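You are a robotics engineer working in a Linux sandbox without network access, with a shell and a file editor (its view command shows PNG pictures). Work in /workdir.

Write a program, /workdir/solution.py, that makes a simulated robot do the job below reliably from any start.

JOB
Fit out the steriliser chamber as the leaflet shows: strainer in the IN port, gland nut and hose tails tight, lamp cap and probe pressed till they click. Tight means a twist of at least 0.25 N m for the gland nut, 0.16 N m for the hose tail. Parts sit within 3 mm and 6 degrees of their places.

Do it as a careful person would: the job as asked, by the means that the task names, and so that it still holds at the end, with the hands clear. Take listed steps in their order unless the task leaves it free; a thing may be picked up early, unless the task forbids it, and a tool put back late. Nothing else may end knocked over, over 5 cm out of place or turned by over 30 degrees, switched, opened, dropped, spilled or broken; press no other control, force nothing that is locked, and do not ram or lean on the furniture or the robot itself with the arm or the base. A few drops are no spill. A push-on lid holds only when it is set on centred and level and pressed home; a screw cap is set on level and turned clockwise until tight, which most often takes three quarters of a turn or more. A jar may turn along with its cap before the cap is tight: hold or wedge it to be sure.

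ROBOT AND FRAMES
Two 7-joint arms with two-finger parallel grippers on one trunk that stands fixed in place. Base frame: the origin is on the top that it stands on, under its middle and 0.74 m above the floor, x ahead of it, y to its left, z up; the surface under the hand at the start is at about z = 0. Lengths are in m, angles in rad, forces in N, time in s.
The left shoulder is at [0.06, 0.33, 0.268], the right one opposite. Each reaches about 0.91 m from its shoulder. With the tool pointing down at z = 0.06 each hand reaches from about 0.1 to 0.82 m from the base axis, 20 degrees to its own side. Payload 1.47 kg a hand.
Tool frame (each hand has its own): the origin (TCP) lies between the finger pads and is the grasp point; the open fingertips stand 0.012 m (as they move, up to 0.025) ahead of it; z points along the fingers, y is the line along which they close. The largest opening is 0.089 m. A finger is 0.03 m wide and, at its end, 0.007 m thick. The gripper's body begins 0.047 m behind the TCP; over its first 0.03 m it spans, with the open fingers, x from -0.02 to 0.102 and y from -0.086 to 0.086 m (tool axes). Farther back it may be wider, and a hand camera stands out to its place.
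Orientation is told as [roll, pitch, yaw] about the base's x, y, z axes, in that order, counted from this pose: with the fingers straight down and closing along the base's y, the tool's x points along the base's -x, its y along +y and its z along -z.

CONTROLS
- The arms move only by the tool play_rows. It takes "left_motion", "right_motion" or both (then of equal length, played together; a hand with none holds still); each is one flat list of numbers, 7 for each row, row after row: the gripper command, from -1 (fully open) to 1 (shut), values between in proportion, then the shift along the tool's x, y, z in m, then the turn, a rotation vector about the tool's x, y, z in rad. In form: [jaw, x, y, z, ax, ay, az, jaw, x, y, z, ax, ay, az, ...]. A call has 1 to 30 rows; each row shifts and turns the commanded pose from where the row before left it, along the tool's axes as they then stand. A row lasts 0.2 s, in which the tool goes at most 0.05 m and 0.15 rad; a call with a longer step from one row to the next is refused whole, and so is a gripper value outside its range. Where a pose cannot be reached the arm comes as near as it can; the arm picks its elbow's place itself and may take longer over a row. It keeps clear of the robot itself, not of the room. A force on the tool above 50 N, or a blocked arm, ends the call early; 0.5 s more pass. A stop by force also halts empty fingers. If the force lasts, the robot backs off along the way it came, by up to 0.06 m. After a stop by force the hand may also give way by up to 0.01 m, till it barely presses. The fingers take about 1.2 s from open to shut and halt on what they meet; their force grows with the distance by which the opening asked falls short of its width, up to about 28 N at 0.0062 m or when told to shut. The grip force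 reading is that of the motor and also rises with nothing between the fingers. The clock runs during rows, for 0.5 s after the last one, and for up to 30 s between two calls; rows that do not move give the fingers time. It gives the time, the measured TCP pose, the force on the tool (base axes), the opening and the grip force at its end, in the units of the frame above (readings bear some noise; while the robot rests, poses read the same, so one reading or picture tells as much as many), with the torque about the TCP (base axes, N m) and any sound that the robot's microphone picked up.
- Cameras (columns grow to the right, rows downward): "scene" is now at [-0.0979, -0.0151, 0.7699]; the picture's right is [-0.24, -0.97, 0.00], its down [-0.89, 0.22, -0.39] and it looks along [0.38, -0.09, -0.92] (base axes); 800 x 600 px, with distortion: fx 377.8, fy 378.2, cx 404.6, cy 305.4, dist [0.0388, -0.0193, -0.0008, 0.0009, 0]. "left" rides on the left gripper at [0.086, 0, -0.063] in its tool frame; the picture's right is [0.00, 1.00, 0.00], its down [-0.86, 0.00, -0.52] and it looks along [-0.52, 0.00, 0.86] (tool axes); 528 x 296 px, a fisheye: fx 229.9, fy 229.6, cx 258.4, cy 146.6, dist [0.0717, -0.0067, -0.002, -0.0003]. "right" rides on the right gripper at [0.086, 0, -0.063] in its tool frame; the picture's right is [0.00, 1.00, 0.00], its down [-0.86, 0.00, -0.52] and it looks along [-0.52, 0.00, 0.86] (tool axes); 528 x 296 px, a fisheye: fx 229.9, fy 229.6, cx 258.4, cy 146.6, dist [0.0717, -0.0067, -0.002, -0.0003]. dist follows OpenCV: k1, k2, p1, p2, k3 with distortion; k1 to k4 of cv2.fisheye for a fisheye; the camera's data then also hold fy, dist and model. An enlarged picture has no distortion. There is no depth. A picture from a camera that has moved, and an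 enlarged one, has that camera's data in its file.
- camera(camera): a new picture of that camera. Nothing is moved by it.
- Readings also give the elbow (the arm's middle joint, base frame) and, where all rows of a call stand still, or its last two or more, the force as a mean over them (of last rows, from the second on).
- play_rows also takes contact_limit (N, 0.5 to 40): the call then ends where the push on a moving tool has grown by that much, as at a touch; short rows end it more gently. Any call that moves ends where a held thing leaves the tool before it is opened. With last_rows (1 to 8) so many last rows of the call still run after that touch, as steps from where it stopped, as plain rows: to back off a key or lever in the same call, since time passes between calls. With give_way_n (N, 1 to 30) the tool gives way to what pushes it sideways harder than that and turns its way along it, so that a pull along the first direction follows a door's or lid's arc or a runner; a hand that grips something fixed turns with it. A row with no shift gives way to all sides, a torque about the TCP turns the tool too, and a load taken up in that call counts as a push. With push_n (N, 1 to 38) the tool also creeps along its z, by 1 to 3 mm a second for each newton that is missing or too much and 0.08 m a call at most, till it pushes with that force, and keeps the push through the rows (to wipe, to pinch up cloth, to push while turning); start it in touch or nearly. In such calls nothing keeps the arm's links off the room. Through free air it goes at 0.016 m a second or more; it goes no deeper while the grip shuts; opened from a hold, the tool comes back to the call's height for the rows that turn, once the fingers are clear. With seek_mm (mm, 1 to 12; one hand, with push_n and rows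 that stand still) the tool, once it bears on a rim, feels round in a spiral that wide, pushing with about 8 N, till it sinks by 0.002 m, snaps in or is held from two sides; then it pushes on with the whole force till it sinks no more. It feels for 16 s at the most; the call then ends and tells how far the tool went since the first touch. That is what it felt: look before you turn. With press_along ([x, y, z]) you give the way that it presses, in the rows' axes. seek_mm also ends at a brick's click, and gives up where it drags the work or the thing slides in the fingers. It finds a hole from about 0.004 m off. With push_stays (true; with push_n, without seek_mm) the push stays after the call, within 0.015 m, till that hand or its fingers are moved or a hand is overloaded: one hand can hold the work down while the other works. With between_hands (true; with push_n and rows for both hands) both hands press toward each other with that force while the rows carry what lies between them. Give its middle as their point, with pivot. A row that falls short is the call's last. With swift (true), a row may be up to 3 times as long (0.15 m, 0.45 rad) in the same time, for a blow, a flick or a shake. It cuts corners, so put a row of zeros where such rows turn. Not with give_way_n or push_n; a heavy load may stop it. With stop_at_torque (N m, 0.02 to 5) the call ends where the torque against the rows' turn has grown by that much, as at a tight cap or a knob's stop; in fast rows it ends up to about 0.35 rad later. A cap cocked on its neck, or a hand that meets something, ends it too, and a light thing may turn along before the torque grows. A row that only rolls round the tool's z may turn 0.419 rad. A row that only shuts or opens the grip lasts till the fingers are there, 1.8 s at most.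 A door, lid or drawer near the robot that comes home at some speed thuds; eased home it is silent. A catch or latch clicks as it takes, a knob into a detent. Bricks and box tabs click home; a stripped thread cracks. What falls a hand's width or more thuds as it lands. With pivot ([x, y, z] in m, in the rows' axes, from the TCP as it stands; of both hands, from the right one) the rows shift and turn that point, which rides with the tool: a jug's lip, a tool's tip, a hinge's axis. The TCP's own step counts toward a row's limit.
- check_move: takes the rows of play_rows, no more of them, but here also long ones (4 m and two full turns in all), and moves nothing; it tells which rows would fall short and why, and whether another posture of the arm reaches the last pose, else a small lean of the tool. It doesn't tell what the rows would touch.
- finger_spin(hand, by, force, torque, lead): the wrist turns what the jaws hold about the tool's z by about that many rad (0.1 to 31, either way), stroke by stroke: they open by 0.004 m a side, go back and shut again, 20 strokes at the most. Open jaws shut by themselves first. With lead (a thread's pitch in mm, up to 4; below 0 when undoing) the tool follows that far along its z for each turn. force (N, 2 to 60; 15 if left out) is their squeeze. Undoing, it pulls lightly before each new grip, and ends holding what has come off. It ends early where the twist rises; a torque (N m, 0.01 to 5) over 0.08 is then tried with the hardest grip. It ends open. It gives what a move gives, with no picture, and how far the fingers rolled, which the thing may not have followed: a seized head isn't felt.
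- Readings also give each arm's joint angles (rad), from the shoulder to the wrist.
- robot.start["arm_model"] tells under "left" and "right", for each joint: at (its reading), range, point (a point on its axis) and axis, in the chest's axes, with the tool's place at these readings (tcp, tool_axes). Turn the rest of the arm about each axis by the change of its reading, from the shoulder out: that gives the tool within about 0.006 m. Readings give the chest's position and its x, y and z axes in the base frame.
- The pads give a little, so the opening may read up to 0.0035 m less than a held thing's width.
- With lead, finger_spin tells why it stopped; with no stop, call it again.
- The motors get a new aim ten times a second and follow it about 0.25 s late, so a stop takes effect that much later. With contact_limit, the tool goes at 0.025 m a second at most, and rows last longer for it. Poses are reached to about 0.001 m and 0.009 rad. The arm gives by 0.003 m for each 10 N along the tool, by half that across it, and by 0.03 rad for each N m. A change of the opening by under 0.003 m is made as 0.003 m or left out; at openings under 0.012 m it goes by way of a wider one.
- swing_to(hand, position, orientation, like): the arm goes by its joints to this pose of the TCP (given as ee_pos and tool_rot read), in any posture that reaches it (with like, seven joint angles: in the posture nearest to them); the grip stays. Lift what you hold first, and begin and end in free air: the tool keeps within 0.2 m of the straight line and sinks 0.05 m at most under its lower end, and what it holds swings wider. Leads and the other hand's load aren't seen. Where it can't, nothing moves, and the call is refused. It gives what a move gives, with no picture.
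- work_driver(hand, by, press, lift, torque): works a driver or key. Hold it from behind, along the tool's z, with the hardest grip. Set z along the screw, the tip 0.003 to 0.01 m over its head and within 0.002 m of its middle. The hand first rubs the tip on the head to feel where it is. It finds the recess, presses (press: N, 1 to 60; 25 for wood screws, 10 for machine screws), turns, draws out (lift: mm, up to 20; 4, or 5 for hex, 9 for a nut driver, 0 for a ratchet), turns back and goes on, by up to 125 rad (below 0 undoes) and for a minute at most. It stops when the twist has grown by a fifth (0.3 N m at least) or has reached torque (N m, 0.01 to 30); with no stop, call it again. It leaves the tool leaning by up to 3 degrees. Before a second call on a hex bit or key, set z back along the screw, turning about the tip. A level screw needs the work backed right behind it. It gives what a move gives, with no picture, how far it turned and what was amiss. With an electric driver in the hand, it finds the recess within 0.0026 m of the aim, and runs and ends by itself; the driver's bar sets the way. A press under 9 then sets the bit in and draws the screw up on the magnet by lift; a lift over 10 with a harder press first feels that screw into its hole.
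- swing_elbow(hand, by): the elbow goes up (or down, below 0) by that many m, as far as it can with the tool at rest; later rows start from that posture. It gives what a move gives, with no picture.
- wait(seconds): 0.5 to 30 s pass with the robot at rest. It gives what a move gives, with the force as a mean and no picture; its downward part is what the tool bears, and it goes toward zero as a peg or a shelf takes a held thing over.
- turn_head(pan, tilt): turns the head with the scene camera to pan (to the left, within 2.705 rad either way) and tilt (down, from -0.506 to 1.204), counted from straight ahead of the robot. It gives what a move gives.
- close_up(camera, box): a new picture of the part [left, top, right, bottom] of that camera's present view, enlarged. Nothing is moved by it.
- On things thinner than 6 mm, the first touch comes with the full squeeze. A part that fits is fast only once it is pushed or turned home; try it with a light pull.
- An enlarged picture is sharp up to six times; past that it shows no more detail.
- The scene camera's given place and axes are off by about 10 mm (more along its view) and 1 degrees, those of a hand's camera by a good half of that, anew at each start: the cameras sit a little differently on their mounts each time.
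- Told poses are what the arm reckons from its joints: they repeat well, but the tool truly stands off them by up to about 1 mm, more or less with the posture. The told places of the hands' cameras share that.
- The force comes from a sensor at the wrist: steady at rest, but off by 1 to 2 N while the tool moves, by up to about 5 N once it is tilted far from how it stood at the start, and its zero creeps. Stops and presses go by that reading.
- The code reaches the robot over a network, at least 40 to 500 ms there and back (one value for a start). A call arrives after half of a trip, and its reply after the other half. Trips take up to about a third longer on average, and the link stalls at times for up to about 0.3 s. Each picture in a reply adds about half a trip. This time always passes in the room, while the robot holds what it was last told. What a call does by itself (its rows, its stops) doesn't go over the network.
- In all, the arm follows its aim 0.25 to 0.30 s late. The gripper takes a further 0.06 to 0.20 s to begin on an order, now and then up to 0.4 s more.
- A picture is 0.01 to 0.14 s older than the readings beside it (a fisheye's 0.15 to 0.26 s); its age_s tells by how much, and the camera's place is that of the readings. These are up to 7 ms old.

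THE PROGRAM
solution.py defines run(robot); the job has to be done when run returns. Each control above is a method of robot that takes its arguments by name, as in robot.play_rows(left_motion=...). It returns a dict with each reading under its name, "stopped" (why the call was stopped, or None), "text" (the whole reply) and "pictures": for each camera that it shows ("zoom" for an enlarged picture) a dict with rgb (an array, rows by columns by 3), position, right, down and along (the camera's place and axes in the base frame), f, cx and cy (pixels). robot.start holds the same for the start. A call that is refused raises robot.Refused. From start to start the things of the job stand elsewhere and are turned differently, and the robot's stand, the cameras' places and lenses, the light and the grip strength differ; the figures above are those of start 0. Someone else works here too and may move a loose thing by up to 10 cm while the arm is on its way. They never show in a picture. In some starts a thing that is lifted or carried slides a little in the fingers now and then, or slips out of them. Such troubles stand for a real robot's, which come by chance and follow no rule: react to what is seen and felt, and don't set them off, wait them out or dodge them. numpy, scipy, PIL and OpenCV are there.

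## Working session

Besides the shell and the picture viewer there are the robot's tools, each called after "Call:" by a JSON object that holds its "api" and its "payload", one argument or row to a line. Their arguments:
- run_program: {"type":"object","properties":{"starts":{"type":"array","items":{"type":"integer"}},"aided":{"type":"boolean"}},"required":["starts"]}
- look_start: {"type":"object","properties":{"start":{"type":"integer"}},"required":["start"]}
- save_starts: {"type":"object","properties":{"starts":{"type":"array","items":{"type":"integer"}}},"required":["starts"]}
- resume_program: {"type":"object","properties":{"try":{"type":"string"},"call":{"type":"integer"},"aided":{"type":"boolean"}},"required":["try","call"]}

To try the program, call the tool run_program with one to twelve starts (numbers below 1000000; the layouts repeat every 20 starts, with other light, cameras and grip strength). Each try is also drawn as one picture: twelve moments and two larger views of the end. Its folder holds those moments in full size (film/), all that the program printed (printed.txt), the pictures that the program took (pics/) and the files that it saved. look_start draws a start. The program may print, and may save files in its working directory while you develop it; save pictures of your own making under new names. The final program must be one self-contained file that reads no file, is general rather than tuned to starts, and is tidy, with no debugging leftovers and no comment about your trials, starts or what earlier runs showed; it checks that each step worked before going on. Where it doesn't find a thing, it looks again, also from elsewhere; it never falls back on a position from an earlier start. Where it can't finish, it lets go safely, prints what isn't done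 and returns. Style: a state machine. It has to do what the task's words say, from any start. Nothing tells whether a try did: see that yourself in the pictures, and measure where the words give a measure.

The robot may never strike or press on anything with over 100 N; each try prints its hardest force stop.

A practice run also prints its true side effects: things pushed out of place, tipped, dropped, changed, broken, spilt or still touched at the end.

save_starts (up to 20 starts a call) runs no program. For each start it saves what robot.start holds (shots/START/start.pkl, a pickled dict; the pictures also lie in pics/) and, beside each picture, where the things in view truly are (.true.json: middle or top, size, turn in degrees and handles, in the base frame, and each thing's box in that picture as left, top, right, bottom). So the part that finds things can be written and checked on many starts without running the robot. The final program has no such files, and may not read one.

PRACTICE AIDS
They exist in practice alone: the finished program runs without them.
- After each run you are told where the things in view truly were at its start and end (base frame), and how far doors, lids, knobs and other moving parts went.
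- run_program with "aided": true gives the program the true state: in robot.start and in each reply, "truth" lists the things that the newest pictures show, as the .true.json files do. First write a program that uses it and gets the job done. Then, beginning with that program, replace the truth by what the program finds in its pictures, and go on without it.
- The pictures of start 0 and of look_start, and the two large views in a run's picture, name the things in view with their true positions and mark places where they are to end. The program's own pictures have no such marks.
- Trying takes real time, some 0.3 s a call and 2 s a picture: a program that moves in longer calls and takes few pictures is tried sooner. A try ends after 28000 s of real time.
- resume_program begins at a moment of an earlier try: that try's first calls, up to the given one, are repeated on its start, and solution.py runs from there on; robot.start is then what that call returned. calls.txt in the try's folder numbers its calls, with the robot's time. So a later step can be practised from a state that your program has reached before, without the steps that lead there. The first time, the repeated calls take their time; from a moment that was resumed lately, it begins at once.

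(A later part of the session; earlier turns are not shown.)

```bash
cd /workdir; grep -h "^SCREWED gland" runs/04[45]*/log.txt | awk '{$1=$2=$3=$4="";print}' | tr -d '[]' | awk '{printf "%s/%s ",$1,$2}'; echo; echo; grep -h "^SCREWED hose" runs/04[45]*/log.txt | sed 's/.*\[//' | awk '{printf "%s/%s ",$1,$2}'; echo; echo; grep -n "STATE \(insert\|screw\|check\) nut" runs/045_start45/log.txt runs/045_start44/log.txt; n=$(grep -n "STATE screw nut" runs/045_start44/log.txt | cut -d: -f1); sed -n "$((n-6)),$((n+45))p" runs/045_start44/log.txt | sed -E 's/ (right|left) joints allow[^|]*//' | grep -v "play_ . (1, \[.*\], \[-\?0.0, -\?0.0, -\?0.0\])" | cut -c1-215; ls dev | tr '\n' ' '
```

```text
19.12/0.41 19.21/0.44 19./0.46 19.41/0.35 18.95/0.33 19.45/0.37 0.23/0.45 19.53/0.37 19.02/0.52 18.92/0.35 0.12/0.4 0.23/0.38 19.08/0.32 18.95/0.56 18.92/0.53 18.92/0.35 19.02/0.35 18.94/0.39 18.9/0.34 19.11/0.52 18.89/0.38 18.9/0.48 19.06/0.33 

18.75/0.25 18.8/0.23 19.04/0.3 18.71/0.26 18.78/0.3 18.92/0.25 18.71/0.23 18.95/0.23 18.72/0.27 18.74/0.27 18.73/0.26 18.74/0.24 18.7/0.24 18.87/0.23 18.75/0.25 18.89/0.24 18.71/0.25 18.69/0.23 18.83/0.24 0.18/0.27 18.72/0.25 19.42/0.27 18.88/0.28 18.87/0.24 18.76/0.28 18.76/0.27 18.76/0.25 18.71/0.25 18.7/0.26 18.82/0.27 18.7/0.23 19.94/0.25 18.83/0.23 18.74/0.27 19./0.33 18.76/0.24 18.84/0.29 18.77/0.26 18.88/0.23 18.73/0.24 19.39/0.24 18.87/0.26 18.77/0.24 18.94/0.23 18.94/0.23 19.5/0.23 

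runs/045_start45/log.txt:132:STATE insert nut call 112 time 228.2 real 1386 cpu 120 MB 399
runs/045_start45/log.txt:140:STATE screw nut call 118 time 238.4 real 1431 cpu 121 MB 399
runs/045_start45/log.txt:190:STATE check nut call 167 time 357.6 real 1958 cpu 122 MB 399
runs/045_start44/log.txt:172:STATE insert nut call 144 time 305.4 real 1610 cpu 133 MB 400
runs/045_start44/log.txt:181:STATE screw nut call 151 time 314.4 real 1651 cpu 133 MB 400
runs/045_start44/log.txt:246:STATE check nut call 221 time 450.2 real 2309 cpu 134 MB 400
  # 147 308.2 play_ r (2, [0.0, 0.0, 40.0], [0.0, 0.0, 0.0])  p [371.1, -118.9, 158.5] [0.0, 0.0, -2.882] F [-0.2, -0.2, -0.3] T [0.02, -0.04, 0.0] w 0.0492 24.9
  # pic 35 call 149 nut:line_up>measure
MEASURE gland nut 0.51 mouth-nom [-0.5 -0.3  0.3] foot-mouth [-0.4  0.5 14.7] axis [0.009 0.002] est-true None
  # 150 310.7 play_ r (1, [-0.1, 0.1, 10.8], [-0.0, 0.01, -0.0])  p [370.8, -119.7, 147.7] [0.003, 0.009, -2.882] F [-0.2, -0.4, -0.5] T [0.05, -0.03, 0.01] w 0.0492 25.5
  # 151 314.4 play_ r (15, [-0.2, -0.0, 21.4], [0.0, 0.0, 0.0]) {'contact_limit': 4.0} p [370.8, -119.6, 128.9] [0.002, 0.007, -2.882] F [-0.1, -0.5, 0.4] T [0.07, 0.03, 0.02] w 0.0488 25.0| stopped in row 15 (right
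INSERTED gland nut tight [ -0.7  -0.  103.4]
STATE screw nut call 151 time 314.4 real 1651 cpu 133 MB 400
  # 152 318.4 play_ r (16, [0.0, 0.6, 0.5], [-0.01, -0.0, 1.5]) {'stop_at_torque': 0.12} p [370.7, -120.1, 128.4] [0.0, 0.008, 1.904] F [-3.1, -1.6, -0.4] T [0.02, -0.07, 0.05] w 0.0488 25.2
  # 154 321.9 play_ r (6, [0.0, 0.0, 0.0], [-0.0, -0.0, -1.85])  p [371.8, -119.8, 129.0] [0.007, -0.002, -2.524] F [-0.1, -0.3, -0.4] T [0.04, -0.02, 0.0] w 0.058 0.0
  # 155 322.8 play_ r (1, [0.1, -0.5, -1.1], [0.01, 0.0, -0.0])  p [371.7, -118.8, 129.7] [0.0, 0.002, -2.527] F [-0.4, -0.5, -0.6] T [0.06, -0.07, 0.0] w 0.058 0.1
  # 157 332.1 play_ r (29, [0.0, 0.0, 0.9], [0.0, 0.0, 2.85]) {'stop_at_torque': 0.12} p [370.1, -120.6, 129.1] [0.0, 0.005, 0.908] F [-1.6, -4.0, -0.2] T [-0.2, -0.08, 0.04] w 0.0496 27.3
  # 159 336.2 play_ r (9, [0.0, 0.0, 0.0], [0.0, 0.0, -2.85])  p [371.1, -118.8, 129.9] [0.005, 0.004, -2.526] F [-0.3, -0.2, -0.4] T [0.02, -0.04, 0.0] w 0.0576 0.1
  # 162 347.9 play_ r (29, [0.0, 0.0, 0.9], [0.0, 0.0, 2.85]) {'stop_at_torque': 0.12} p [370.0, -120.3, 128.9] [-0.003, 0.003, 0.904] F [-1.5, -2.8, -0.4] T [-0.16, -0.08, 0.03] w 0.0488 26.7
  # 164 351.6 play_ r (9, [0.0, 0.0, 0.0], [0.0, 0.0, -2.85])  p [371.3, -119.0, 129.7] [0.004, 0.002, -2.524] F [-0.2, -0.3, -0.2] T [0.03, -0.03, 0.0] w 0.0576 0.0
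  # 167 363.8 play_ r (29, [0.0, 0.0, 0.9], [0.0, 0.0, 2.85]) {'stop_at_torque': 0.12} p [370.2, -120.5, 129.0] [0.002, 0.009, 0.904] F [-1.6, -4.1, -0.1] T [-0.02, 0.15, 0.04] w 0.05 23.0
  # 169 367.9 play_ r (9, [0.0, 0.0, 0.0], [0.0, 0.0, -2.85])  p [371.2, -119.0, 129.9] [0.002, 0.003, -2.525] F [-0.1, -0.1, 0.0] T [0.01, -0.02, 0.0] w 0.058 0.1
  # 173 378.1 play_ r (29, [0.0, 0.0, 0.9], [0.0, 0.0, 2.85]) {'stop_at_torque': 0.12} p [370.2, -119.9, 126.1] [-0.002, 0.002, 0.9] F [-3.7, -0.6, 0.8] T [0.01, -0.27, 0.05] w 0.0485 27.1
  # 175 381.7 play_ r (9, [0.0, 0.0, 0.0], [0.0, 0.0, -2.85])  p [371.2, -120.5, 126.8] [-0.003, 0.0, -2.531] F [0.0, -0.7, -0.2] T [0.07, 0.0, 0.0] w 0.0576 0.0
  # 178 391.1 play_ r (29, [0.0, 0.0, 0.9], [0.0, 0.0, 2.85]) {'stop_at_torque': 0.12} p [370.8, -119.6, 125.8] [0.0, 0.0, 0.899] F [0.5, 0.9, -0.2] T [-0.07, -0.29, -0.01] w 0.05 22.6
  # 180 395.9 play_ r (9, [0.0, 0.0, 0.0], [0.0, 0.0, -2.85])  p [370.8, -120.2, 126.4] [0.002, -0.004, -2.529] F [-0.4, -0.2, -0.3] T [0.01, -0.05, -0.01] w 0.058 0.0
  # 183 406.8 play_ r (29, [0.0, 0.0, 0.9], [0.0, 0.0, 2.85]) {'stop_at_torque': 0.12} p [370.5, -119.8, 125.6] [0.002, -0.001, 0.901] F [1.4, 0.2, -0.3] T [-0.01, -0.06, -0.02] w 0.0488 27.0
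  # 185 411.3 play_ r (9, [0.0, 0.0, 0.0], [0.0, 0.0, -2.85])  p [371.3, -120.0, 126.5] [0.0, -0.003, -2.531] F [-0.2, -0.2, -0.3] T [0.02, -0.02, 0.0] w 0.058 0.2
  # 189 416.4 play_ r (29, [0.0, 0.0, 0.5], [0.0, 0.0, 2.85]) {'stop_at_torque': 0.12} p [370.4, -119.9, 124.5] [-0.002, -0.003, -2.709] F [-0.6, 0.8, 0.3] T [-0.23, -0.12, 0.06] w 0.0496 27.0| stopped in row 4 (rig
  # 191 418.4 play_ r (1, [0.0, 0.0, 0.0], [0.0, -0.0, -0.18])  p [370.5, -120.1, 124.4] [0.0, -0.003, -2.52] F [-0.1, 0.1, -0.2] T [-0.02, -0.01, 0.0] w 0.0583 0.1
  # 194 421.9 play_ r (1, [0.0, 0.0, 0.0], [0.0, 0.0, 0.03])  p [371.0, -119.5, 124.4] [-0.002, -0.004, -2.548] F [-1.5, -0.1, 2.5] T [0.12, 0.11, 0.2] w 0.05 27.4
  # 195 422.7 play_ r (1, [0.0, 0.0, 0.0], [0.0, 0.0, 0.03])  p [371.0, -119.5, 124.3] [-0.002, -0.003, -2.574] F [0.0, 0.7, 0.0] T [-0.45, -0.26, 0.09] w 0.05 26.8
  # 196 423.6 play_ r (1, [0.0, 0.0, 0.0], [0.0, 0.0, 0.03])  p [371.0, -119.5, 124.2] [0.0, -0.004, -2.604] F [0.6, -0.8, -0.2] T [0.36, 0.18, 0.4] w 0.05 27.3
CH.pkl D.pkl D2.pkl LOC.pkl MI_028_start0.pkl MI_028_start1.pkl MI_028_start2.pkl MI_028_start3.pkl MI_030_start0.pkl S8.pkl base.py c1.py cal.pkl ds.py e1.py e2.py e3.py e4.py e40.py e41.py e42.py e43.py e44.py e45.py e46.py e47.py e48.py e5.py e6.py e7.py e8.py e9.py ed.py f1.py f2.py f3.py f4.py f5.py f6.py f7.py f8.py fit1.py fit2.py fit3.py fit4.py g1.py g2.py g3.py harness.py inj.py leaflets.png lib.py lim.py m.png m1.py mon.sh mont.py none.py o1.txt o2.txt rows4.pkl rows9.pkl s1.py s10.py s11.py s12.py s13.py s14.py s15.py s16.py s17.py s18.py s19.py s2.py s3.py s4.py s5.py s6.py s7.py s8.py s9.py seen.py show.py src_after_044 sw.py sw2.py t1.py t2.py t3.py t4.py t5.py t6.py t7.py t7a.txt t7b.txt t7c.txt t7d.txt t8.py t9.py truthw.py v1.py v2.py v3.py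 v4.py v5.py w1.py w2.py w3.py w4.py w5.py w6.py w7.py w8.py w8a.txt w9.py x0.py x1.py x2.py x3.py x4.py x5.py x6.py 
```

```bash
cd /workdir; ls; ls runs | tail -40; wc -l solution.py src/*; cat final.sh mk.sh
```

```text
dev
final.sh
last.sh
lg.sh
lg2.sh
mk.sh
pics
runs
shots
solution.py
src
st.sh
start0
040_start8
041_start8
042_start8
043_start8
044_start21
044_start22
044_start23
044_start26
044_start27
044_start28
044_start31
044_start34
044_start35
044_start37
044_start38
044_start39
045_start44
045_start45
045_start47
045_start49
045_start50
045_start51
045_start52
045_start53
045_start54
045_start56
045_start58
045_start80
046_start61
046_start62
046_start63
046_start66
046_start68
046_start70
046_start71
046_start74
046_start75
046_start77
046_start78
046_start79
  2483 solution.py
    84 src/a_geom.py
    58 src/b_kin.py
   150 src/c_shapes.py
   213 src/d_models.py
   226 src/e_vision.py
   203 src/f_rig.py
   221 src/g_world.py
   295 src/h_plan.py
   256 src/i_eyes.py
   234 src/j_scout.py
   327 src/k_hands.py
   223 src/l_job.py
  4973 total
#!/bin/bash
cd /workdir; cat src/[a-y]_*.py | grep -v "^ *D\[" > solution.py; python3 -c "import ast;ast.parse(open('solution.py').read())" && wc -l solution.py
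#!/bin/bash
cd /workdir; cat src/[a-y]_*.py dev/harness.py "$@" > solution.py; python3 -c "import ast;ast.parse(open('solution.py').read())" && wc -l solution.py
```

```bash
cd /workdir; cat src/k_hands.py
```

```text
# ---------------------------------------------------------------- what the hands do

STILL = [np.zeros(6)] * 2
STROKE = 2.85       # the most that a part is turned with one grip


def feel_to(arm, goal, limit=4.0, step=0.0015):
    """Goes slowly to the goal; tells whether it touched something on the way."""
    stopped = arm.glide(goal, step=step, contact_limit=limit)
    if stopped and "left the tool" in stopped:
        raise Setback(f"the {arm.hand} hand lost what it held")
    return bool(stopped)


def lower(arm, depth, limit=4.0, step=0.0015):
    return depth > 0 and feel_to(arm, shifted(arm.aim, -UP * depth), limit, step)


def rise(arm, height):
    arm.move(shifted(arm.aim, UP * height))


def reach_for(arm, tool, kind):
    """Goes slowly to a pose at a part; a touch at the very end is the surface that the part rests on."""
    if feel_to(arm, tool, step=0.003):
        if not same_pose(arm.aim, tool, 0.002, 0.1):
            raise Setback(f"the fingers met something on the way to the {kind.name}")
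        rise(arm, 0.001)
    elif not same_pose(arm.aim, tool, 0.005, 0.1):
        raise Unreachable(f"the {arm.hand} hand fell short of the {kind.name}")


def close_on(arm, kind, span):
    arm.grip(span - kind.squeeze)
    if kind is not SEAL and abs(arm.width - span) > 0.0035:
        raise Setback(f"the fingers did not close on the {kind.name}")


def foot_of(arm):
    """The height of the held part's foot."""
    return (arm.tool @ arm.hold)[2, 3]


def upright_at(arm, foot):
    """The aim that stands the held part upright with its foot at the point."""
    held = arm.aim @ arm.hold
    return pose(foot, frame_along(held[:3, 2]).T @ held[:3, :3]) @ inverse(arm.hold)


def seek(arm):
    """Lets the arm feel round for the hole that the held part bears beside."""
    arm.play(STILL, push_n=8, seek_mm=4, press_along=(-UP @ arm.aim[:3, :3]).tolist())
    arm.aim = arm.tool


def tighten(arm, idle, torque):
    """Turns the gripped part on by small steps; tells whether its twist reached the torque and stayed there."""
    for steps in range(16):
        arm.glide(arm.aim @ pose(np.zeros(3), about_z(0.03)))
        if arm.twist - idle >= torque:
            arm.rig.settle()
            if arm.twist - idle >= 0.85 * torque:
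                return True
        if steps > 6 and arm.twist - idle < 0.07:
            break
    return False


class Hands:
    def __init__(self, world, planner, eyes):
        self.world, self.planner, self.eyes = world, planner, eyes

    def approach(self, part, plan):
        """Goes to the part and looks at it and its neighbours; tells whether the planned grip still suits."""
        arm, expected = plan.arm, part.frame
        self.world.park(self.world.rig.other(arm))
        arm.grip(plan.opening)
        self.world.travel(arm, plan.take.above, plan.take.joints)
        if not self.eyes.locate(arm, part):
            raise Setback(f"the {part.kind.name} is not where it was")
        for other in self.world.parts:
            loose = other is not part and not other.fitted and other.frame is not None and not other.in_block
            if loose and length(other.middle - part.middle) < 0.08:
                self.eyes.locate(arm, other, 0.01)
        planned = plan.take.tool
        tool = part.frame @ inverse(expected) @ planned
        for trial, distance, angle in ((tool, 0.025, 0.3), (planned, 0.0015, 0.08)):
            reach = same_pose(tool, planned, distance, angle) and self.planner.best(
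                arm, trial[None], plan.opening, self.planner.lift_for(part), part)
            if reach and reach.cost < plan.take.cost + 0.8:
                plan.take = reach
                return True
        return False

    def take(self, part, plan):
        arm, kind, reach = plan.arm, part.kind, plan.take
        arm.move(reach.above)
        reach_for(arm, reach.tool, kind)
        if kind is SEAL and part.upright:
            arm.grip(kind.width + 0.008)
            if lower(arm, 0.006, 2.5, 0.0007):
                rise(arm, 0.0012)
        close_on(arm, kind, kind.span(plan.grasp))
        arm.part, arm.hold = part, inverse(plan.grasp)
        arm.move(reach.above, step=0.012)
        self.make_sure(arm)

    def shove(self, part, plan):
        arm, reach = plan.arm, plan.take
        arm.move(reach.above)
        reach_for(arm, reach.tool, part.kind)
        begin = arm.aim
        feel_to(arm, shifted(begin, plan.shove), 6, 0.003)
        frame = shifted(part.frame, (arm.aim - begin)[:3, 3])
        part.frame = part.kind.settled(frame, self.world.floor(part.kind.middle(frame)))
        feel_to(arm, begin, 6, 0.005)
        arm.move(reach.above, step=0.012)

    @staticmethod
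    def make_sure(arm):
        if not arm.holding:
            raise Setback(f"the {arm.part.kind.name} is not in the hand")

    def carry(self, arm, reach):
        self.world.travel(arm, reach.above, reach.joints)
        self.make_sure(arm)

    @staticmethod
    def let_go(arm):
        part, arm.part = arm.part, None
        part.frame = arm.tool @ arm.hold
        arm.grip(part.kind.span(inverse(arm.hold)) + 0.008)

    def set_down(self, arm, reach):
        """Lowers the held part from above the reach until it bears, and leaves it there."""
        part = arm.part
        near = shifted(reach.tool, 0.2 * (reach.above - reach.tool)[:3, 3])
        if feel_to(arm, near, step=0.003) and part.kind.hole:
            seek(arm)
        feel_to(arm, shifted(reach.tool, UP * -0.004), 2.5)
        self.let_go(arm)
        part.frame = part.kind.settled(part.frame, max(part.kind.lowest(reach.tool @ arm.hold), 0))
        part.moves += 1
        arm.move(reach.above)

    def put_back(self, arm, plan):
        """Returns the held part to where it was taken from, or else to an open place, or else to whatever is below."""
        part = arm.part
        frames = [shifted(part.frame, (spot - part.middle) * [1, 1, 0]) for spot in self.planner.free_spots(part, 3)]
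        reaches = [plan.take]
        if frames and not part.in_block:
            reaches.append(self.planner.best(arm, np.array(frames) @ plan.grasp, plan.opening, 0.05, part))
        for reach in filter(None, reaches):
            try:
                self.carry(arm, reach)
            except Unreachable:
                continue
            self.set_down(arm, reach)
            return
        lower(arm, part.kind.lowest(arm.aim @ arm.hold), step=0.003)

    def line_up(self, arm, step):
        """Brings the held part upright to just over its way in; returns where that begins."""
        for _ in range(3):
            mouth = self.eyes.measure(arm, step)
            goal = upright_at(arm, mouth + UP * 0.014)
            if same_pose(goal, arm.aim, 0.003, 0.02):
                break
            arm.move(goal)
        arm.move(upright_at(arm, mouth + UP * 0.004))
        return mouth

    def insert(self, arm, step, deep):
        """Lowers the held part into its place until its foot is that deep or it bears; returns the place."""
        for _ in range(3):
            mouth = self.line_up(arm, step)
            over, inside = arm.aim, step.inside + mouth[2] - step.entry
            if step.kind is SEAL:
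                lower(arm, foot_of(arm) - mouth[2] + 0.0005, 2.5, 0.0007)
                return mouth
            for _ in range(2):
                if lower(arm, foot_of(arm) - max(inside - 0.004, deep)) and foot_of(arm) > inside:
                    seek(arm)
                else:
                    break
            if foot_of(arm) < inside and length(((arm.tool @ arm.hold)[:3, 3] - mouth)[:2]) < 0.007:
                if not step.torque and not step.press:
                    if lower(arm, foot_of(arm) - deep - 0.006, 4, 0.003):
                        lower(arm, foot_of(arm) - deep - 0.006, 8)
                    lower(arm, foot_of(arm) - deep, 3)
                elif step.press:
                    lower(arm, foot_of(arm) - deep, 5)
                return mouth
            arm.move(shifted(over, UP * 0.01), step=0.006)
            self.make_sure(arm)
        raise Setback(f"the {step.kind.name} does not go in")

    def window(self, arm, part, tool):
        """How far the tool can roll back and forth from this pose without touching anything."""
        rolls = np.arange(-60, 61) * 0.1
        rolling = np.eye(7)[6] * (arm.chain.axes[6] @ arm.chain.tool[:3, 2])
        joints = arm.chain.solve(tool, arm.joints)[0] + np.outer(rolls, rolling)
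        other = self.world.rig.other(arm)
        solids = self.world.things(part) + self.world.arm_solids(other, other.joints)
        tools = tool @ pose(np.zeros(3), about_z(rolls))
        tips, rest, links = self.world.clearance(arm, tools, joints, part.kind.width + 0.008, solids)
        free = (tips > 0) & (rest > 0.002) & (links > -0.005)
        free &= (joints[:, 6] > arm.chain.low[6] + 0.15) & (joints[:, 6] < arm.chain.high[6] - 0.15)
        free[60] = True
        runs = ndimage.label(free)[0]
        return rolls[runs == runs[60]][[0, -1]]

    def grip_in_place(self, arm, part):
        """Brings the open fingers round a part that stands in the chamber."""
        grasp, opening = grasp_frame(part.kind, part.frame, 0, None), part.kind.width + 0.008
        reach_for(arm, self.hover(arm, part, grips_on(part.frame[None], grasp), opening, 0.04), part.kind)

    def screw(self, arm, step, part, place):
        """Turns a part that sits on its thread clockwise, stroke by stroke, until it is tight; returns the twist."""
        kind, lead = step.kind, step.pitch / (2 * np.pi)
        grasp = grasp_frame(kind, np.eye(4), 0, None)
        first_foot = foot_of(arm) if arm.part else part.frame[2, 3]
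        yaw = yaw_of(arm.aim) + np.pi

        def tool_at(roll, foot):
            return pose([*place[:2], max(foot, step.home)], about_z(yaw - roll)) @ grasp
        low, high = self.window(arm, part, tool_at(0, step.home))
        if high - low < 0.5:
            raise Unreachable(f"the {arm.hand} hand has no room to turn the {kind.name}")
        roll, turned = 0.0, 0.0
        if arm.part:
            roll = turned = min(high, 1.5)
            axis = pose(place - UP * lead * roll, about_z(-roll)) @ pose(-place)
            if arm.glide(axis @ arm.aim, angle=0.1, stop_at_torque=0.12):
                roll = turned = wrap(yaw - yaw_of(arm.aim) - np.pi)
            self.let_go(arm)
        low = max(low, min(high, roll + 1.5) - STROKE)
        high = min(high, low + STROKE)
        stiff = False
        for _ in range(int(40 / (high - low))):
            back = tool_at(low, first_foot - lead * turned)
            arm.move(arm.aim @ pose(np.zeros(3), about_z(wrap(yaw_of(arm.aim) - yaw_of(back)))), angle=0.35)
            arm.move(back)
            idle = arm.twist
            close_on(arm, kind, kind.width)
            if stiff:
                tight = tighten(arm, idle, step.torque)
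                stiff = arm.twist - idle > 0.12
            else:
                goal = tool_at(high, first_foot - lead * (turned + high - low))
                tight, stiff = False, bool(arm.glide(goal, angle=0.1, stop_at_torque=0.12))
            turned += wrap(yaw - low - STROKE / 2 - yaw_of(arm.aim) - np.pi) + STROKE / 2
            D['turned'] = turned, arm.twist - idle, low, high
            twist = arm.twist - idle
            arm.grip(kind.width + 0.008)
            if tight:
                return twist
        raise Setback(f"the {kind.name} does not get tight")

    def hover(self, arm, part, tools, opening, height):
        """Brings the fingers to that height over the handiest of the poses, which it returns."""
        reach = self.planner.best(arm, tools, opening, height + 0.01, part)
        if not reach:
            raise Unreachable(f"the {arm.hand} hand cannot get at the {part.kind.name}")
        arm.grip(opening)
        self.world.travel(arm, reach.above, reach.joints)
        rise(arm, -0.01)
        return reach.tool

    def over_top(self, arm, step, part):
        """Brings the shut fingertips just over a part in the chamber; returns the tool's height with the part at home."""
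        home = seat_of(step, arm.chamber)[:3, 3] + UP * (step.kind.height + fingertip(0))
        self.hover(arm, part, pose(home + UP * 0.001, [tool_rotation(yaw) for yaw in SPINS]), 0.0,
                   max(part.frame[2, 3] - step.home, 0) + 0.005)
        return home[2]

    def nudge_down(self, arm, step, part):
        """Pushes lightly on a part that has not slid all the way in."""
        home, over = self.over_top(arm, step, part), arm.aim
        if lower(arm, arm.aim[2, 3] - home, 4, 0.001):
            lower(arm, arm.aim[2, 3] - home, 8, 0.001)
        D['pressed'] = arm.tool[2, 3] - home, 0
        arm.move(shifted(over, UP * 0.01))

    def click_home(self, arm, step, part):
        """Presses the part down, harder and harder; tells whether it clicked, or else bears the hardest push at its depth.

        The arm bends aside under the load, which would jam the part, so the aim follows any push from the side."""
        rig = self.world.rig
        home, over, idle, clicks = self.over_top(arm, step, part), arm.aim, arm.force, rig.clicks
        lower(arm, arm.aim[2, 3] - home, 5, 0.001)
        for _ in range(26):
            load = arm.force - idle
            if rig.clicks > clicks or load[2] > 45.5 or arm.tool[2, 3] < home - 0.003:
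                break
            if arm.glide(shifted(arm.aim, vec(*0.0002 * load[:2], -np.clip(0.0003 * (48 - load[2]), 0.001, 0.0025)))):
                break
        done = rig.clicks > clicks or abs(arm.tool[2, 3] - home) < 0.0005
        D['pressed'] = arm.tool[2, 3] - home, rig.clicks - clicks
        arm.move(shifted(over, UP * 0.01), step=0.012)
        return done

    def ease_on(self, arm, step, part):
        """Wipes a seal that is caught on the sleeve's rim level and centred, or pushes one that is past the rim down."""
        lean, bearing = attitude(part.frame)
        high_side, rim = -vec(math.cos(bearing), math.sin(bearing), 0), apply(arm.chamber, UP[None] * step.entry)[0]
        caught = lean > 0.3 or part.middle[2] > rim[2]
        opening = 0.0 if caught else SLEEVE.width + 0.003
        yaws = bearing + np.add.outer([0, np.pi], [0, -0.3, 0.3]).ravel() if lean > 0.1 else SPINS
        top = part.middle[2] + SEAL.radius * math.sin(lean) + SEAL.height / 2 * math.cos(lean) - rim[2]
        tools = pose(rim + UP * (fingertip(opening) + 0.001), [tool_rotation(yaw) for yaw in yaws])
        self.hover(arm, part, tools, opening, max(top, 0) + 0.002)
        if caught:
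            drag = 0.0278 * (1 - math.cos(lean)) + 0.008 * math.sin(lean) + 0.0012
            turns = np.arange(1, 18) * 0.7
            circles = 0.0014 * np.minimum(turns / 4, 1)[:, None] * np.c_[np.sin(turns), np.cos(turns), 0 * turns]
            path = np.vstack([np.outer(np.linspace(0, drag, 11), high_side), drag * high_side + circles])
            arm.move(shifted(arm.aim, -0.002 * high_side))
            lower(arm, 0.006, 2, 0.001)
            arm.play([np.r_[shift @ arm.aim[:3, :3], 0, 0, 0] for shift in np.diff(path, axis=0)], push_n=3)
            arm.aim = arm.tool
        else:
            lower(arm, arm.aim[2, 3] - fingertip(opening) - step.home - SEAL.height + 0.001, 5, 0.001)
        D['pressed'] = arm.tool[2, 3] - fingertip(opening), 0
        rise(arm, 0.02)
```

```bash
cd /workdir; cat src/f_rig.py; cat dev/harness.py; cat dev/lim.py
```

```text
# ---------------------------------------------------------------- the robot

class Setback(Exception):
    """Something did not work; the step may be tried again."""


class Unreachable(Setback):
    """The arm did not get where it was sent."""


class OutOfTime(Exception):
    """The job has taken far longer than it should."""


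class Rig:
    """The robot with its latest readings."""

    def __init__(self, robot):
        self.robot = robot
        self.readings = dict(robot.start)
        self.settled = True
        self.clicks = 0
        self.deadline = 3000.0              # by the robot's clock
        self.calibration = Calibration()    # of the scene camera
        self.overview = None
        self.arms = [Arm(self, hand) for hand in HANDS]

    def call(self, control, **arguments):
        if self.readings["time"] > self.deadline:
            raise OutOfTime
        reply = getattr(self.robot, control)(**arguments)
        self.readings.update(reply)
        self.clicks += any(sound in str(reply.get("heard")) for sound in ("snap", "click"))
        if control in ("play_rows", "swing_to", "turn_head"):
            self.settled = False
        return reply

    def settle(self):
        if not self.settled:
            self.call("wait", seconds=0.5)
            self.settled = True

    def picture(self, camera, region=None):
        self.settle()
        if region is None:
            return self.call("camera", camera=camera)["pictures"][camera]
        return self.call("close_up", camera=camera, box=region)["pictures"]["zoom"]

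    def look(self, points=None, margin=0.0):
        """A picture from the scene camera, enlarged round the points if there are any."""
        region = None
        if points is not None:
            region = region_round(View(self.overview, told_pose(self.overview), self.calibration), np.atleast_2d(points), margin)
        picture = self.picture("scene", region)
        if region is None:
            self.overview = picture
        return View(picture, told_pose(picture), self.calibration)

    def other(self, arm):
        return self.arms[arm is self.arms[0]]


def region_round(view, points, margin):
    """The part of a view that holds the points with a margin in m round them, or None."""
    pixels = view.project(points)
    if not view.shows(pixels.mean(0), 4):
        return None
    border = margin * view.focal[0] / length(points - view.eye).min()
    half = max((np.ptp(pixels, axis=0) / 2 + border).max(), view.size[0] / 20)
    middle = (pixels.min(0) + pixels.max(0)) / 2
    return [int(v) for v in (*np.maximum(middle - half, 0), *np.minimum(middle + half, view.size))]


class Arm:
    """One arm with its hand, its camera and the pose that it was last told to take."""

    def __init__(self, rig, hand):
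        self.rig, self.hand = rig, hand
        self.chain = Chain(hand, rig.readings)
        self.lens = rig.readings["pictures"][hand]
        self.calibration = Calibration()
        self.chamber = None     # the chamber's pose as this arm reckons it
        self.aim = self.tool
        self.opening = FULL_OPENING
        self.part = None        # what it holds
        self.hold = None        # that part's pose in the tool frame

    def reading(self, name):
        return np.array(self.rig.readings[f"{self.hand}_{name}"], float)

    @property
    def tool(self):
        return pose(self.reading("ee_pos"), Rotation.from_euler("xyz", self.reading("tool_rot")).as_matrix() @ FINGERS_DOWN)

    @property
    def joints(self):
        return self.reading("joint angles")

    @property
    def width(self):
        return float(self.reading("grip_width"))

    @property
    def force(self):
        return self.reading("contact_force")

    @property
    def twist(self):
        """The torque with which a thing resists being turned clockwise, seen from above."""
        return float(self.reading("wrist_torque")[2])

    @property
    def holding(self):
        """Whether its part is still between the fingers; the soft seal shows only in their force."""
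        if self.part.kind is SEAL:
            return self.reading("finger_force") > 1
        return self.width > self.part.kind.span(inverse(self.hold)) - 0.004

    def rows_to(self, goal, step, angle):
        """Rows that lead straight from the present aim to the goal."""
        shift = goal[:3, 3] - self.aim[:3, 3]
        rotvec = rotvec_of(self.aim[:3, :3].T @ goal[:3, :3])
        count = int(max(length(shift) / step, length(rotvec) / angle)) + 1
        return [np.r_[shift / count @ self.aim[:3, :3] @ turn(rotvec * i / count), rotvec / count] for i in range(count)]

    def motion(self, rows):
        jaw = float(np.clip(1 - 2 * self.opening / FULL_OPENING, -1, 1))
        return {f"{self.hand}_motion": [float(value) for row in rows for value in (jaw, *row)]}

    def play(self, rows, **options):
        """Plays the rows; returns why they were stopped, or None."""
        for first in range(0, len(rows), 30):
            stopped = self.rig.call("play_rows", **self.motion(rows[first:first + 30]), **options)["stopped"]
            if stopped:
                return stopped
        return None

    def glide(self, goal, step=0.03, angle=0.12, **options):
        """Goes straight to the goal; returns why it was stopped short of it, or None."""
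        begin = self.aim
        stopped = self.play(self.rows_to(goal, step, angle), **options)
        self.aim = goal
        if stopped and "measured" in stopped:
            self.aim = self.tool
        elif stopped:
            way = np.r_[goal[:3, 3] - begin[:3, 3], 0.05 * rotvec_of(goal[:3, :3] @ begin[:3, :3].T)]
            gone = np.r_[self.tool[:3, 3] - begin[:3, 3], 0.05 * rotvec_of(self.tool[:3, :3] @ begin[:3, :3].T)]
            way *= gone @ way / (way @ way + 1e-12)
            self.aim = pose(begin[:3, 3] + way[:3], turn(way[3:] / 0.05) @ begin[:3, :3])
        if not same_pose(self.aim, self.tool, 0.002 + 0.0008 * length(self.force), 0.04):
            self.aim = self.tool
        return stopped

    def move(self, goal, **options):
        """Goes straight to the goal through free air."""
        for _ in range(2):
            stopped = self.glide(goal, **options)
            if stopped:
                raise Setback(f"the {self.hand} hand {stopped}")
            if self.aim is goal:
                return
        if not same_pose(goal, self.tool, 0.005, 0.06):
            raise Unreachable(f"the {self.hand} hand fell short")

    def can_glide(self, goal):
        reply = self.rig.call("check_move", **self.motion(self.rows_to(goal, 0.04, 0.4)))
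        return "short by" not in reply["text"]

    def swing(self, goal, joints):
        orientation = Rotation.from_matrix(goal[:3, :3] @ FINGERS_DOWN).as_euler("xyz")
        try:
            stopped = self.rig.call("swing_to", hand=self.hand, position=goal[:3, 3].tolist(),
                                    orientation=orientation.tolist(), like=joints.tolist())["stopped"]
        except self.rig.robot.Refused as refusal:
            raise Unreachable(f"the {self.hand} arm cannot swing there: {refusal}")
        self.aim = goal
        if stopped or not same_pose(goal, self.tool, 0.01, 0.06):
            self.aim = self.tool
            raise (Setback if stopped else Unreachable)(f"the {self.hand} arm's swing fell short: {stopped}")

    def grip(self, opening):
        opening = float(np.clip(opening, 0, FULL_OPENING))
        if abs(opening - self.opening) > 0.001:
            self.opening = opening
            self.play([np.zeros(6)])

    def look(self, points=None, margin=0.0):
        """A picture from the hand's camera, enlarged round the points if there are any."""
        region = None
        if points is not None:
            region = region_round(View(self.lens, self.aim @ CAMERA_MOUNT, self.calibration), np.atleast_2d(points), margin)
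        picture = self.rig.picture(self.hand, region)
        tool = pose(self.tool[:3, 3], (told_pose(picture) @ inverse(CAMERA_MOUNT))[:3, :3])
        view = View(picture, tool @ CAMERA_MOUNT, self.calibration)
        view.tool = tool
        view.blockers = placed(finger_solids(self.width) + hand_solids(self.width)[:4], tool)
        return view


def same_pose(a, b, distance, angle):
    return length(a[:3, 3] - b[:3, 3]) < distance and length(rotvec_of(a[:3, :3] @ b[:3, :3].T)) < angle


# ================================================================ DEV HARNESS
import resource, os, sys, time, pickle, builtins, traceback, json as _json
np.set_printoptions(precision=4, suppress=True, linewidth=200)
KINDS = {s.kind.name: s.kind for s in STEPS}
_log = open('log.txt', 'w'); _pics = open('pics.pkl', 'wb')
D = dict(n=0, pic=0, truth=[], tag='', t0=time.time())
def log(*a): builtins.print(*a, file=_log, flush=True)
def mm(v): return np.round(np.asarray(v) * 1e3, 1)
_call = Rig.call
def call(self, control, **k):
    if not D.get('began'): D['began'] = D['t0'] = time.time()
    if time.time() - D['t0'] > D.get('limit', 6000) and self.deadline < np.inf: self.deadline = 0
    if time.time() - D['t0'] > D.get('limit', 6000) + 400: raise SystemError('real time')
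    try: r = _call(self, control, **k)
    except Exception as e:
        log('  #', D['n'], control, 'REFUSED', e); raise
    D['n'] += 1
    if 'heard' in r['text']: log('HEARD', repr(r.get('heard')), self.clicks)
    if r.get('truth') and control in ('camera', 'close_up'): D['truth'] = r['truth']
    h = k.get('hand') or ('left' if 'left_motion' in k else 'right' if 'right_motion' in k else None)
    extra = [l for l in r['text'].split('\n') if not l.startswith(('left_', 'right_', 'chest', 'head', 'time'))]
    extra = ' | '.join(extra).replace("; the commanded pose now lies on the row's line, as far along as the tool got", '').replace('the force on the tool changed by as much as was asked', 'TOUCH')
    opts = {a: b for a, b in k.items() if not a.endswith('motion') and a not in ('hand', 'position', 'orientation', 'like')}
    if h and control != 'check_move':
        rows = np.reshape(k.get(h + '_motion', []), (-1, 7))
        log('  #', D['n'], r.get('time'), control[:5], h[0], (len(rows), mm(rows[:, 1:4].sum(0)).tolist(), rows[:, 4:].sum(0).round(2).tolist()) if len(rows) else '', opts or '',
            'p', mm(r[h + '_ee_pos']).tolist(), r[h + '_tool_rot'], 'F', r[h + '_contact_force'], 'T', r[h + '_wrist_torque'], 'w', r[h + '_grip_width'], r[h + '_finger_force'], extra)
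    elif control not in ('wait', 'close_up', 'camera'): log('  #', D['n'], control, opts or '', extra[:200])
    if control in ('camera', 'close_up'):
        p = dict(next(iter(r['pictures'].values()))); p['jpg'] = cv2.imencode('.png', p.pop('rgb'))[1]
        arm = {a.hand: a for a in self.arms}.get(k['camera'])
        w = D.get('world')
        p.update(cam=k['camera'], tag=D['tag'] + ':' + '>'.join(f.name for f in traceback.extract_stack()[-6:-2] if f.name not in('look','picture','wrapped')), truth=r.get('truth'), n=D['n'],
                 state={a: b for a, b in self.readings.items() if a not in ('pictures', 'text', 'truth', 'arm_model')},
                 correction=(arm or self).calibration.correction, white=(arm or self).calibration.white, chamber=arm and arm.chamber, hold=arm and arm.part and arm.hold, held=arm and arm.part and arm.part.kind.name,
                 parts=w and [(q.kind.name, q.frame, q.fitted) for q in w.parts], block=w and w.block)
        pickle.dump(p, _pics); _pics.flush(); log('  # pic', D['pic'], 'call', D['n'], p['tag']); D['pic'] += 1
    return r
Rig.call = call
def traced(cls, name, after=None):
    f = getattr(cls, name)
    def wrapped(*a, **k):
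        t = time.process_time(); out = f(*a, **k)
        if after: after(out, *a, **k)
        return out
    setattr(cls, name, wrapped)
def true_of(part):
    c = [t for t in D['truth'] if t['name'] == part.kind.name]
    return min(c, key=lambda t: length(vec(*t['centre']) - part.middle)) if c else None
_rec = recognise
def recognise(*a):
    s = _rec(*a); D['last'] = s.score; return s
def tinfo(t): return t and (t['tilt'], t['foot_top_z'])
def _loc(out, eyes, arm, part, *a, **k):
    t = true_of(part)
    log('LOCATE', part.kind.name, out, round(D['last'], 2), mm(part.middle), 'err', t and mm(part.middle - t['centre']), tinfo(t), np.degrees(attitude(part.frame)).round())
traced(Eyes, 'locate', _loc)
traced(Eyes, 'calibrate', lambda out, eyes, arm: log('CAL', arm.hand, round(D['share'], 2), mm(arm.calibration.correction[:3, 3]), rotvec_of(arm.calibration.correction[:3, :3]), mm(arm.chamber[:3, 3]), round(yaw_of(arm.chamber), 4), arm.calibration.white.round(2)))
def _meas(out, eyes, arm, step):
    f = arm.tool @ arm.hold; t = true_of(Part(arm.part.kind, f))
    log('MEASURE', step.kind.name, round(D['share'], 2), 'mouth-nom', mm(out - apply(arm.chamber, vec(*step.place, step.entry)[None])[0]), 'foot-mouth', mm(f[:3, 3] - out), 'axis', f[:2, 2].round(3),
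        'est-true', t and (mm(Part(arm.part.kind, f).middle - t['centre']), t['tilt']))
traced(Eyes, 'measure', _meas)
def _insp(out, eyes, arm, step):
    t = true_of(Part(step.kind, seat_of(step, arm.chamber)))
    log('INSPECT', step.kind.name, round(D['share'], 2), round(D['tint'], 2), out is not None and (mm((out - seat_of(step, arm.chamber))[:3, 3]), np.degrees(attitude(out)).round()), 'true', t and (t['centre'], round(1e3 * (t['centre'][2] - step.kind.height / 2 - step.home), 1), t['tilt']))
traced(Eyes, 'inspect', _insp)
traced(Hands, 'screw', lambda *a: log('SCREWED', a[3].name, np.round(D['turned'], 2)))
for _n in ('click_home', 'nudge_down'): traced(Hands, _n, lambda *a: log('PRESSED', a[0], a[3].name, mm(D['pressed'][0]), D['pressed'][1]))
traced(Hands, 'ease_on', lambda *a: log('EASED', mm(D['pressed'][0])))
traced(Hands, 'insert', lambda out, h, arm, step, deep: log('INSERTED', step.name, mm((arm.tool @ arm.hold)[:3, 3] - out * [1, 1, 0])))
traced(Planner, 'plan', lambda p, planner, part, step=None: log('PLAN', part.kind.name, *(('SHOVE', p.arm.hand, mm(p.shove), mm(p.take.tool[:3, 3]), p.take.tool[:3, 2].round(2)) if p and p.shove is not None else (p.arm.hand, 'tilt', round(math.atan2(p.grasp[2, 0], -p.grasp[2, 2]), 2), 'cost', round(p.cost, 1), 'fits', p.target.fits, 'take', mm(p.take.tool[:3, 3]), 'put', mm(p.put.tool[:3, 3])) if p else ['NONE'])))
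_assign = Scout.assign
def assign(sightings, parts):
    c = _assign(sightings, parts); D['chosen'] = c
    log('ASSIGN', ' '.join(f"{p.kind.name.split()[-1]}:" + (f"{c[p].score:.2f}@{c[p].middle[0]*1e3:.0f},{c[p].middle[1]*1e3:.0f}" if p in c else '--') for p in parts)); return c
Scout.assign = staticmethod(assign)
traced(Scout, 'find_block', lambda o, s, v: log('BOXES', s.world.block is not None and (mm(s.world.block[:2, 3]), round(math.degrees(yaw_of(s.world.block)))), [mm(b.frame[:2, 3]) for b in s.world.scenery], 'leaflet', mm(s.world.leaflet[:2, 3]), 'chamber', mm(s.world.chamber[:2, 3])))
def print(*a): log('PRINT', *a); builtins.print(*a)
def _state(name):
    f = getattr(Job, name)
    def wrapped(job):
        D['world'] = job.world; D['job'] = job; D['tag'] = name if job.index is None else job.part.kind.name.split()[-1]
        if name in ('choose', 'check', 'screw', 'press', 'insert', 'find_parts', 'take'): checkpoint(job, name)
        log('STATE', name, D['tag'], 'call', D['n'], 'time', job.rig.readings.get('time'), 'real', round(time.time() - D['t0']), 'cpu', round(time.process_time()), 'MB', resource.getrusage(0).ru_maxrss // 1024)
        return f(job)
    setattr(Job, name, wrapped)
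for _s in State:
    if _s is not State.DONE: _state(_s.name.lower())
class _P(pickle.Pickler):
    def persistent_id(s, o):
        if o is D['job'].rig.robot: return 'robot'
        if isinstance(o, Kind): return 'k' + o.name
        if isinstance(o, type) and globals().get(o.__name__) is o: return 'c' + o.__name__
class _U(pickle.Unpickler):
    def persistent_load(s, i): return s.robot if i == 'robot' else KINDS[i[1:]] if i[0] == 'k' else globals()[i[1:]]
def checkpoint(job, name):
    rig = job.rig; keep = rig.readings, rig.overview, [a.lens for a in rig.arms]
    small = lambda p: p and {**p, 'rgb': np.broadcast_to(np.uint8(0), p['rgb'].shape).shape}
    rig.readings = {k: v for k, v in rig.readings.items() if k not in ('pictures', 'truth')}; rig.overview = small(rig.overview)
    for a in rig.arms: a.lens = small(a.lens)
    with open(f'cp_{D["n"]}_{name}.pkl', 'wb') as f: _P(f).dump(job)
    rig.readings, rig.overview = keep[:2]
    for a, l in zip(rig.arms, keep[2]): a.lens = l
def restore(robot, path):
    u = _U(open(path, 'rb')); u.robot = robot; job = u.load(); D['n'] = int(path.split('cp_')[1].split('_')[0])
    for p in [job.rig.overview] + [a.lens for a in job.rig.arms]: p['rgb'] = np.zeros(p['rgb'], np.uint8)
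    job.rig.__dict__.setdefault('deadline', 3000.); job.rig.settled = False; D['job'] = job; D['world'] = job.world
    return job
D['limit'] = 7000
```

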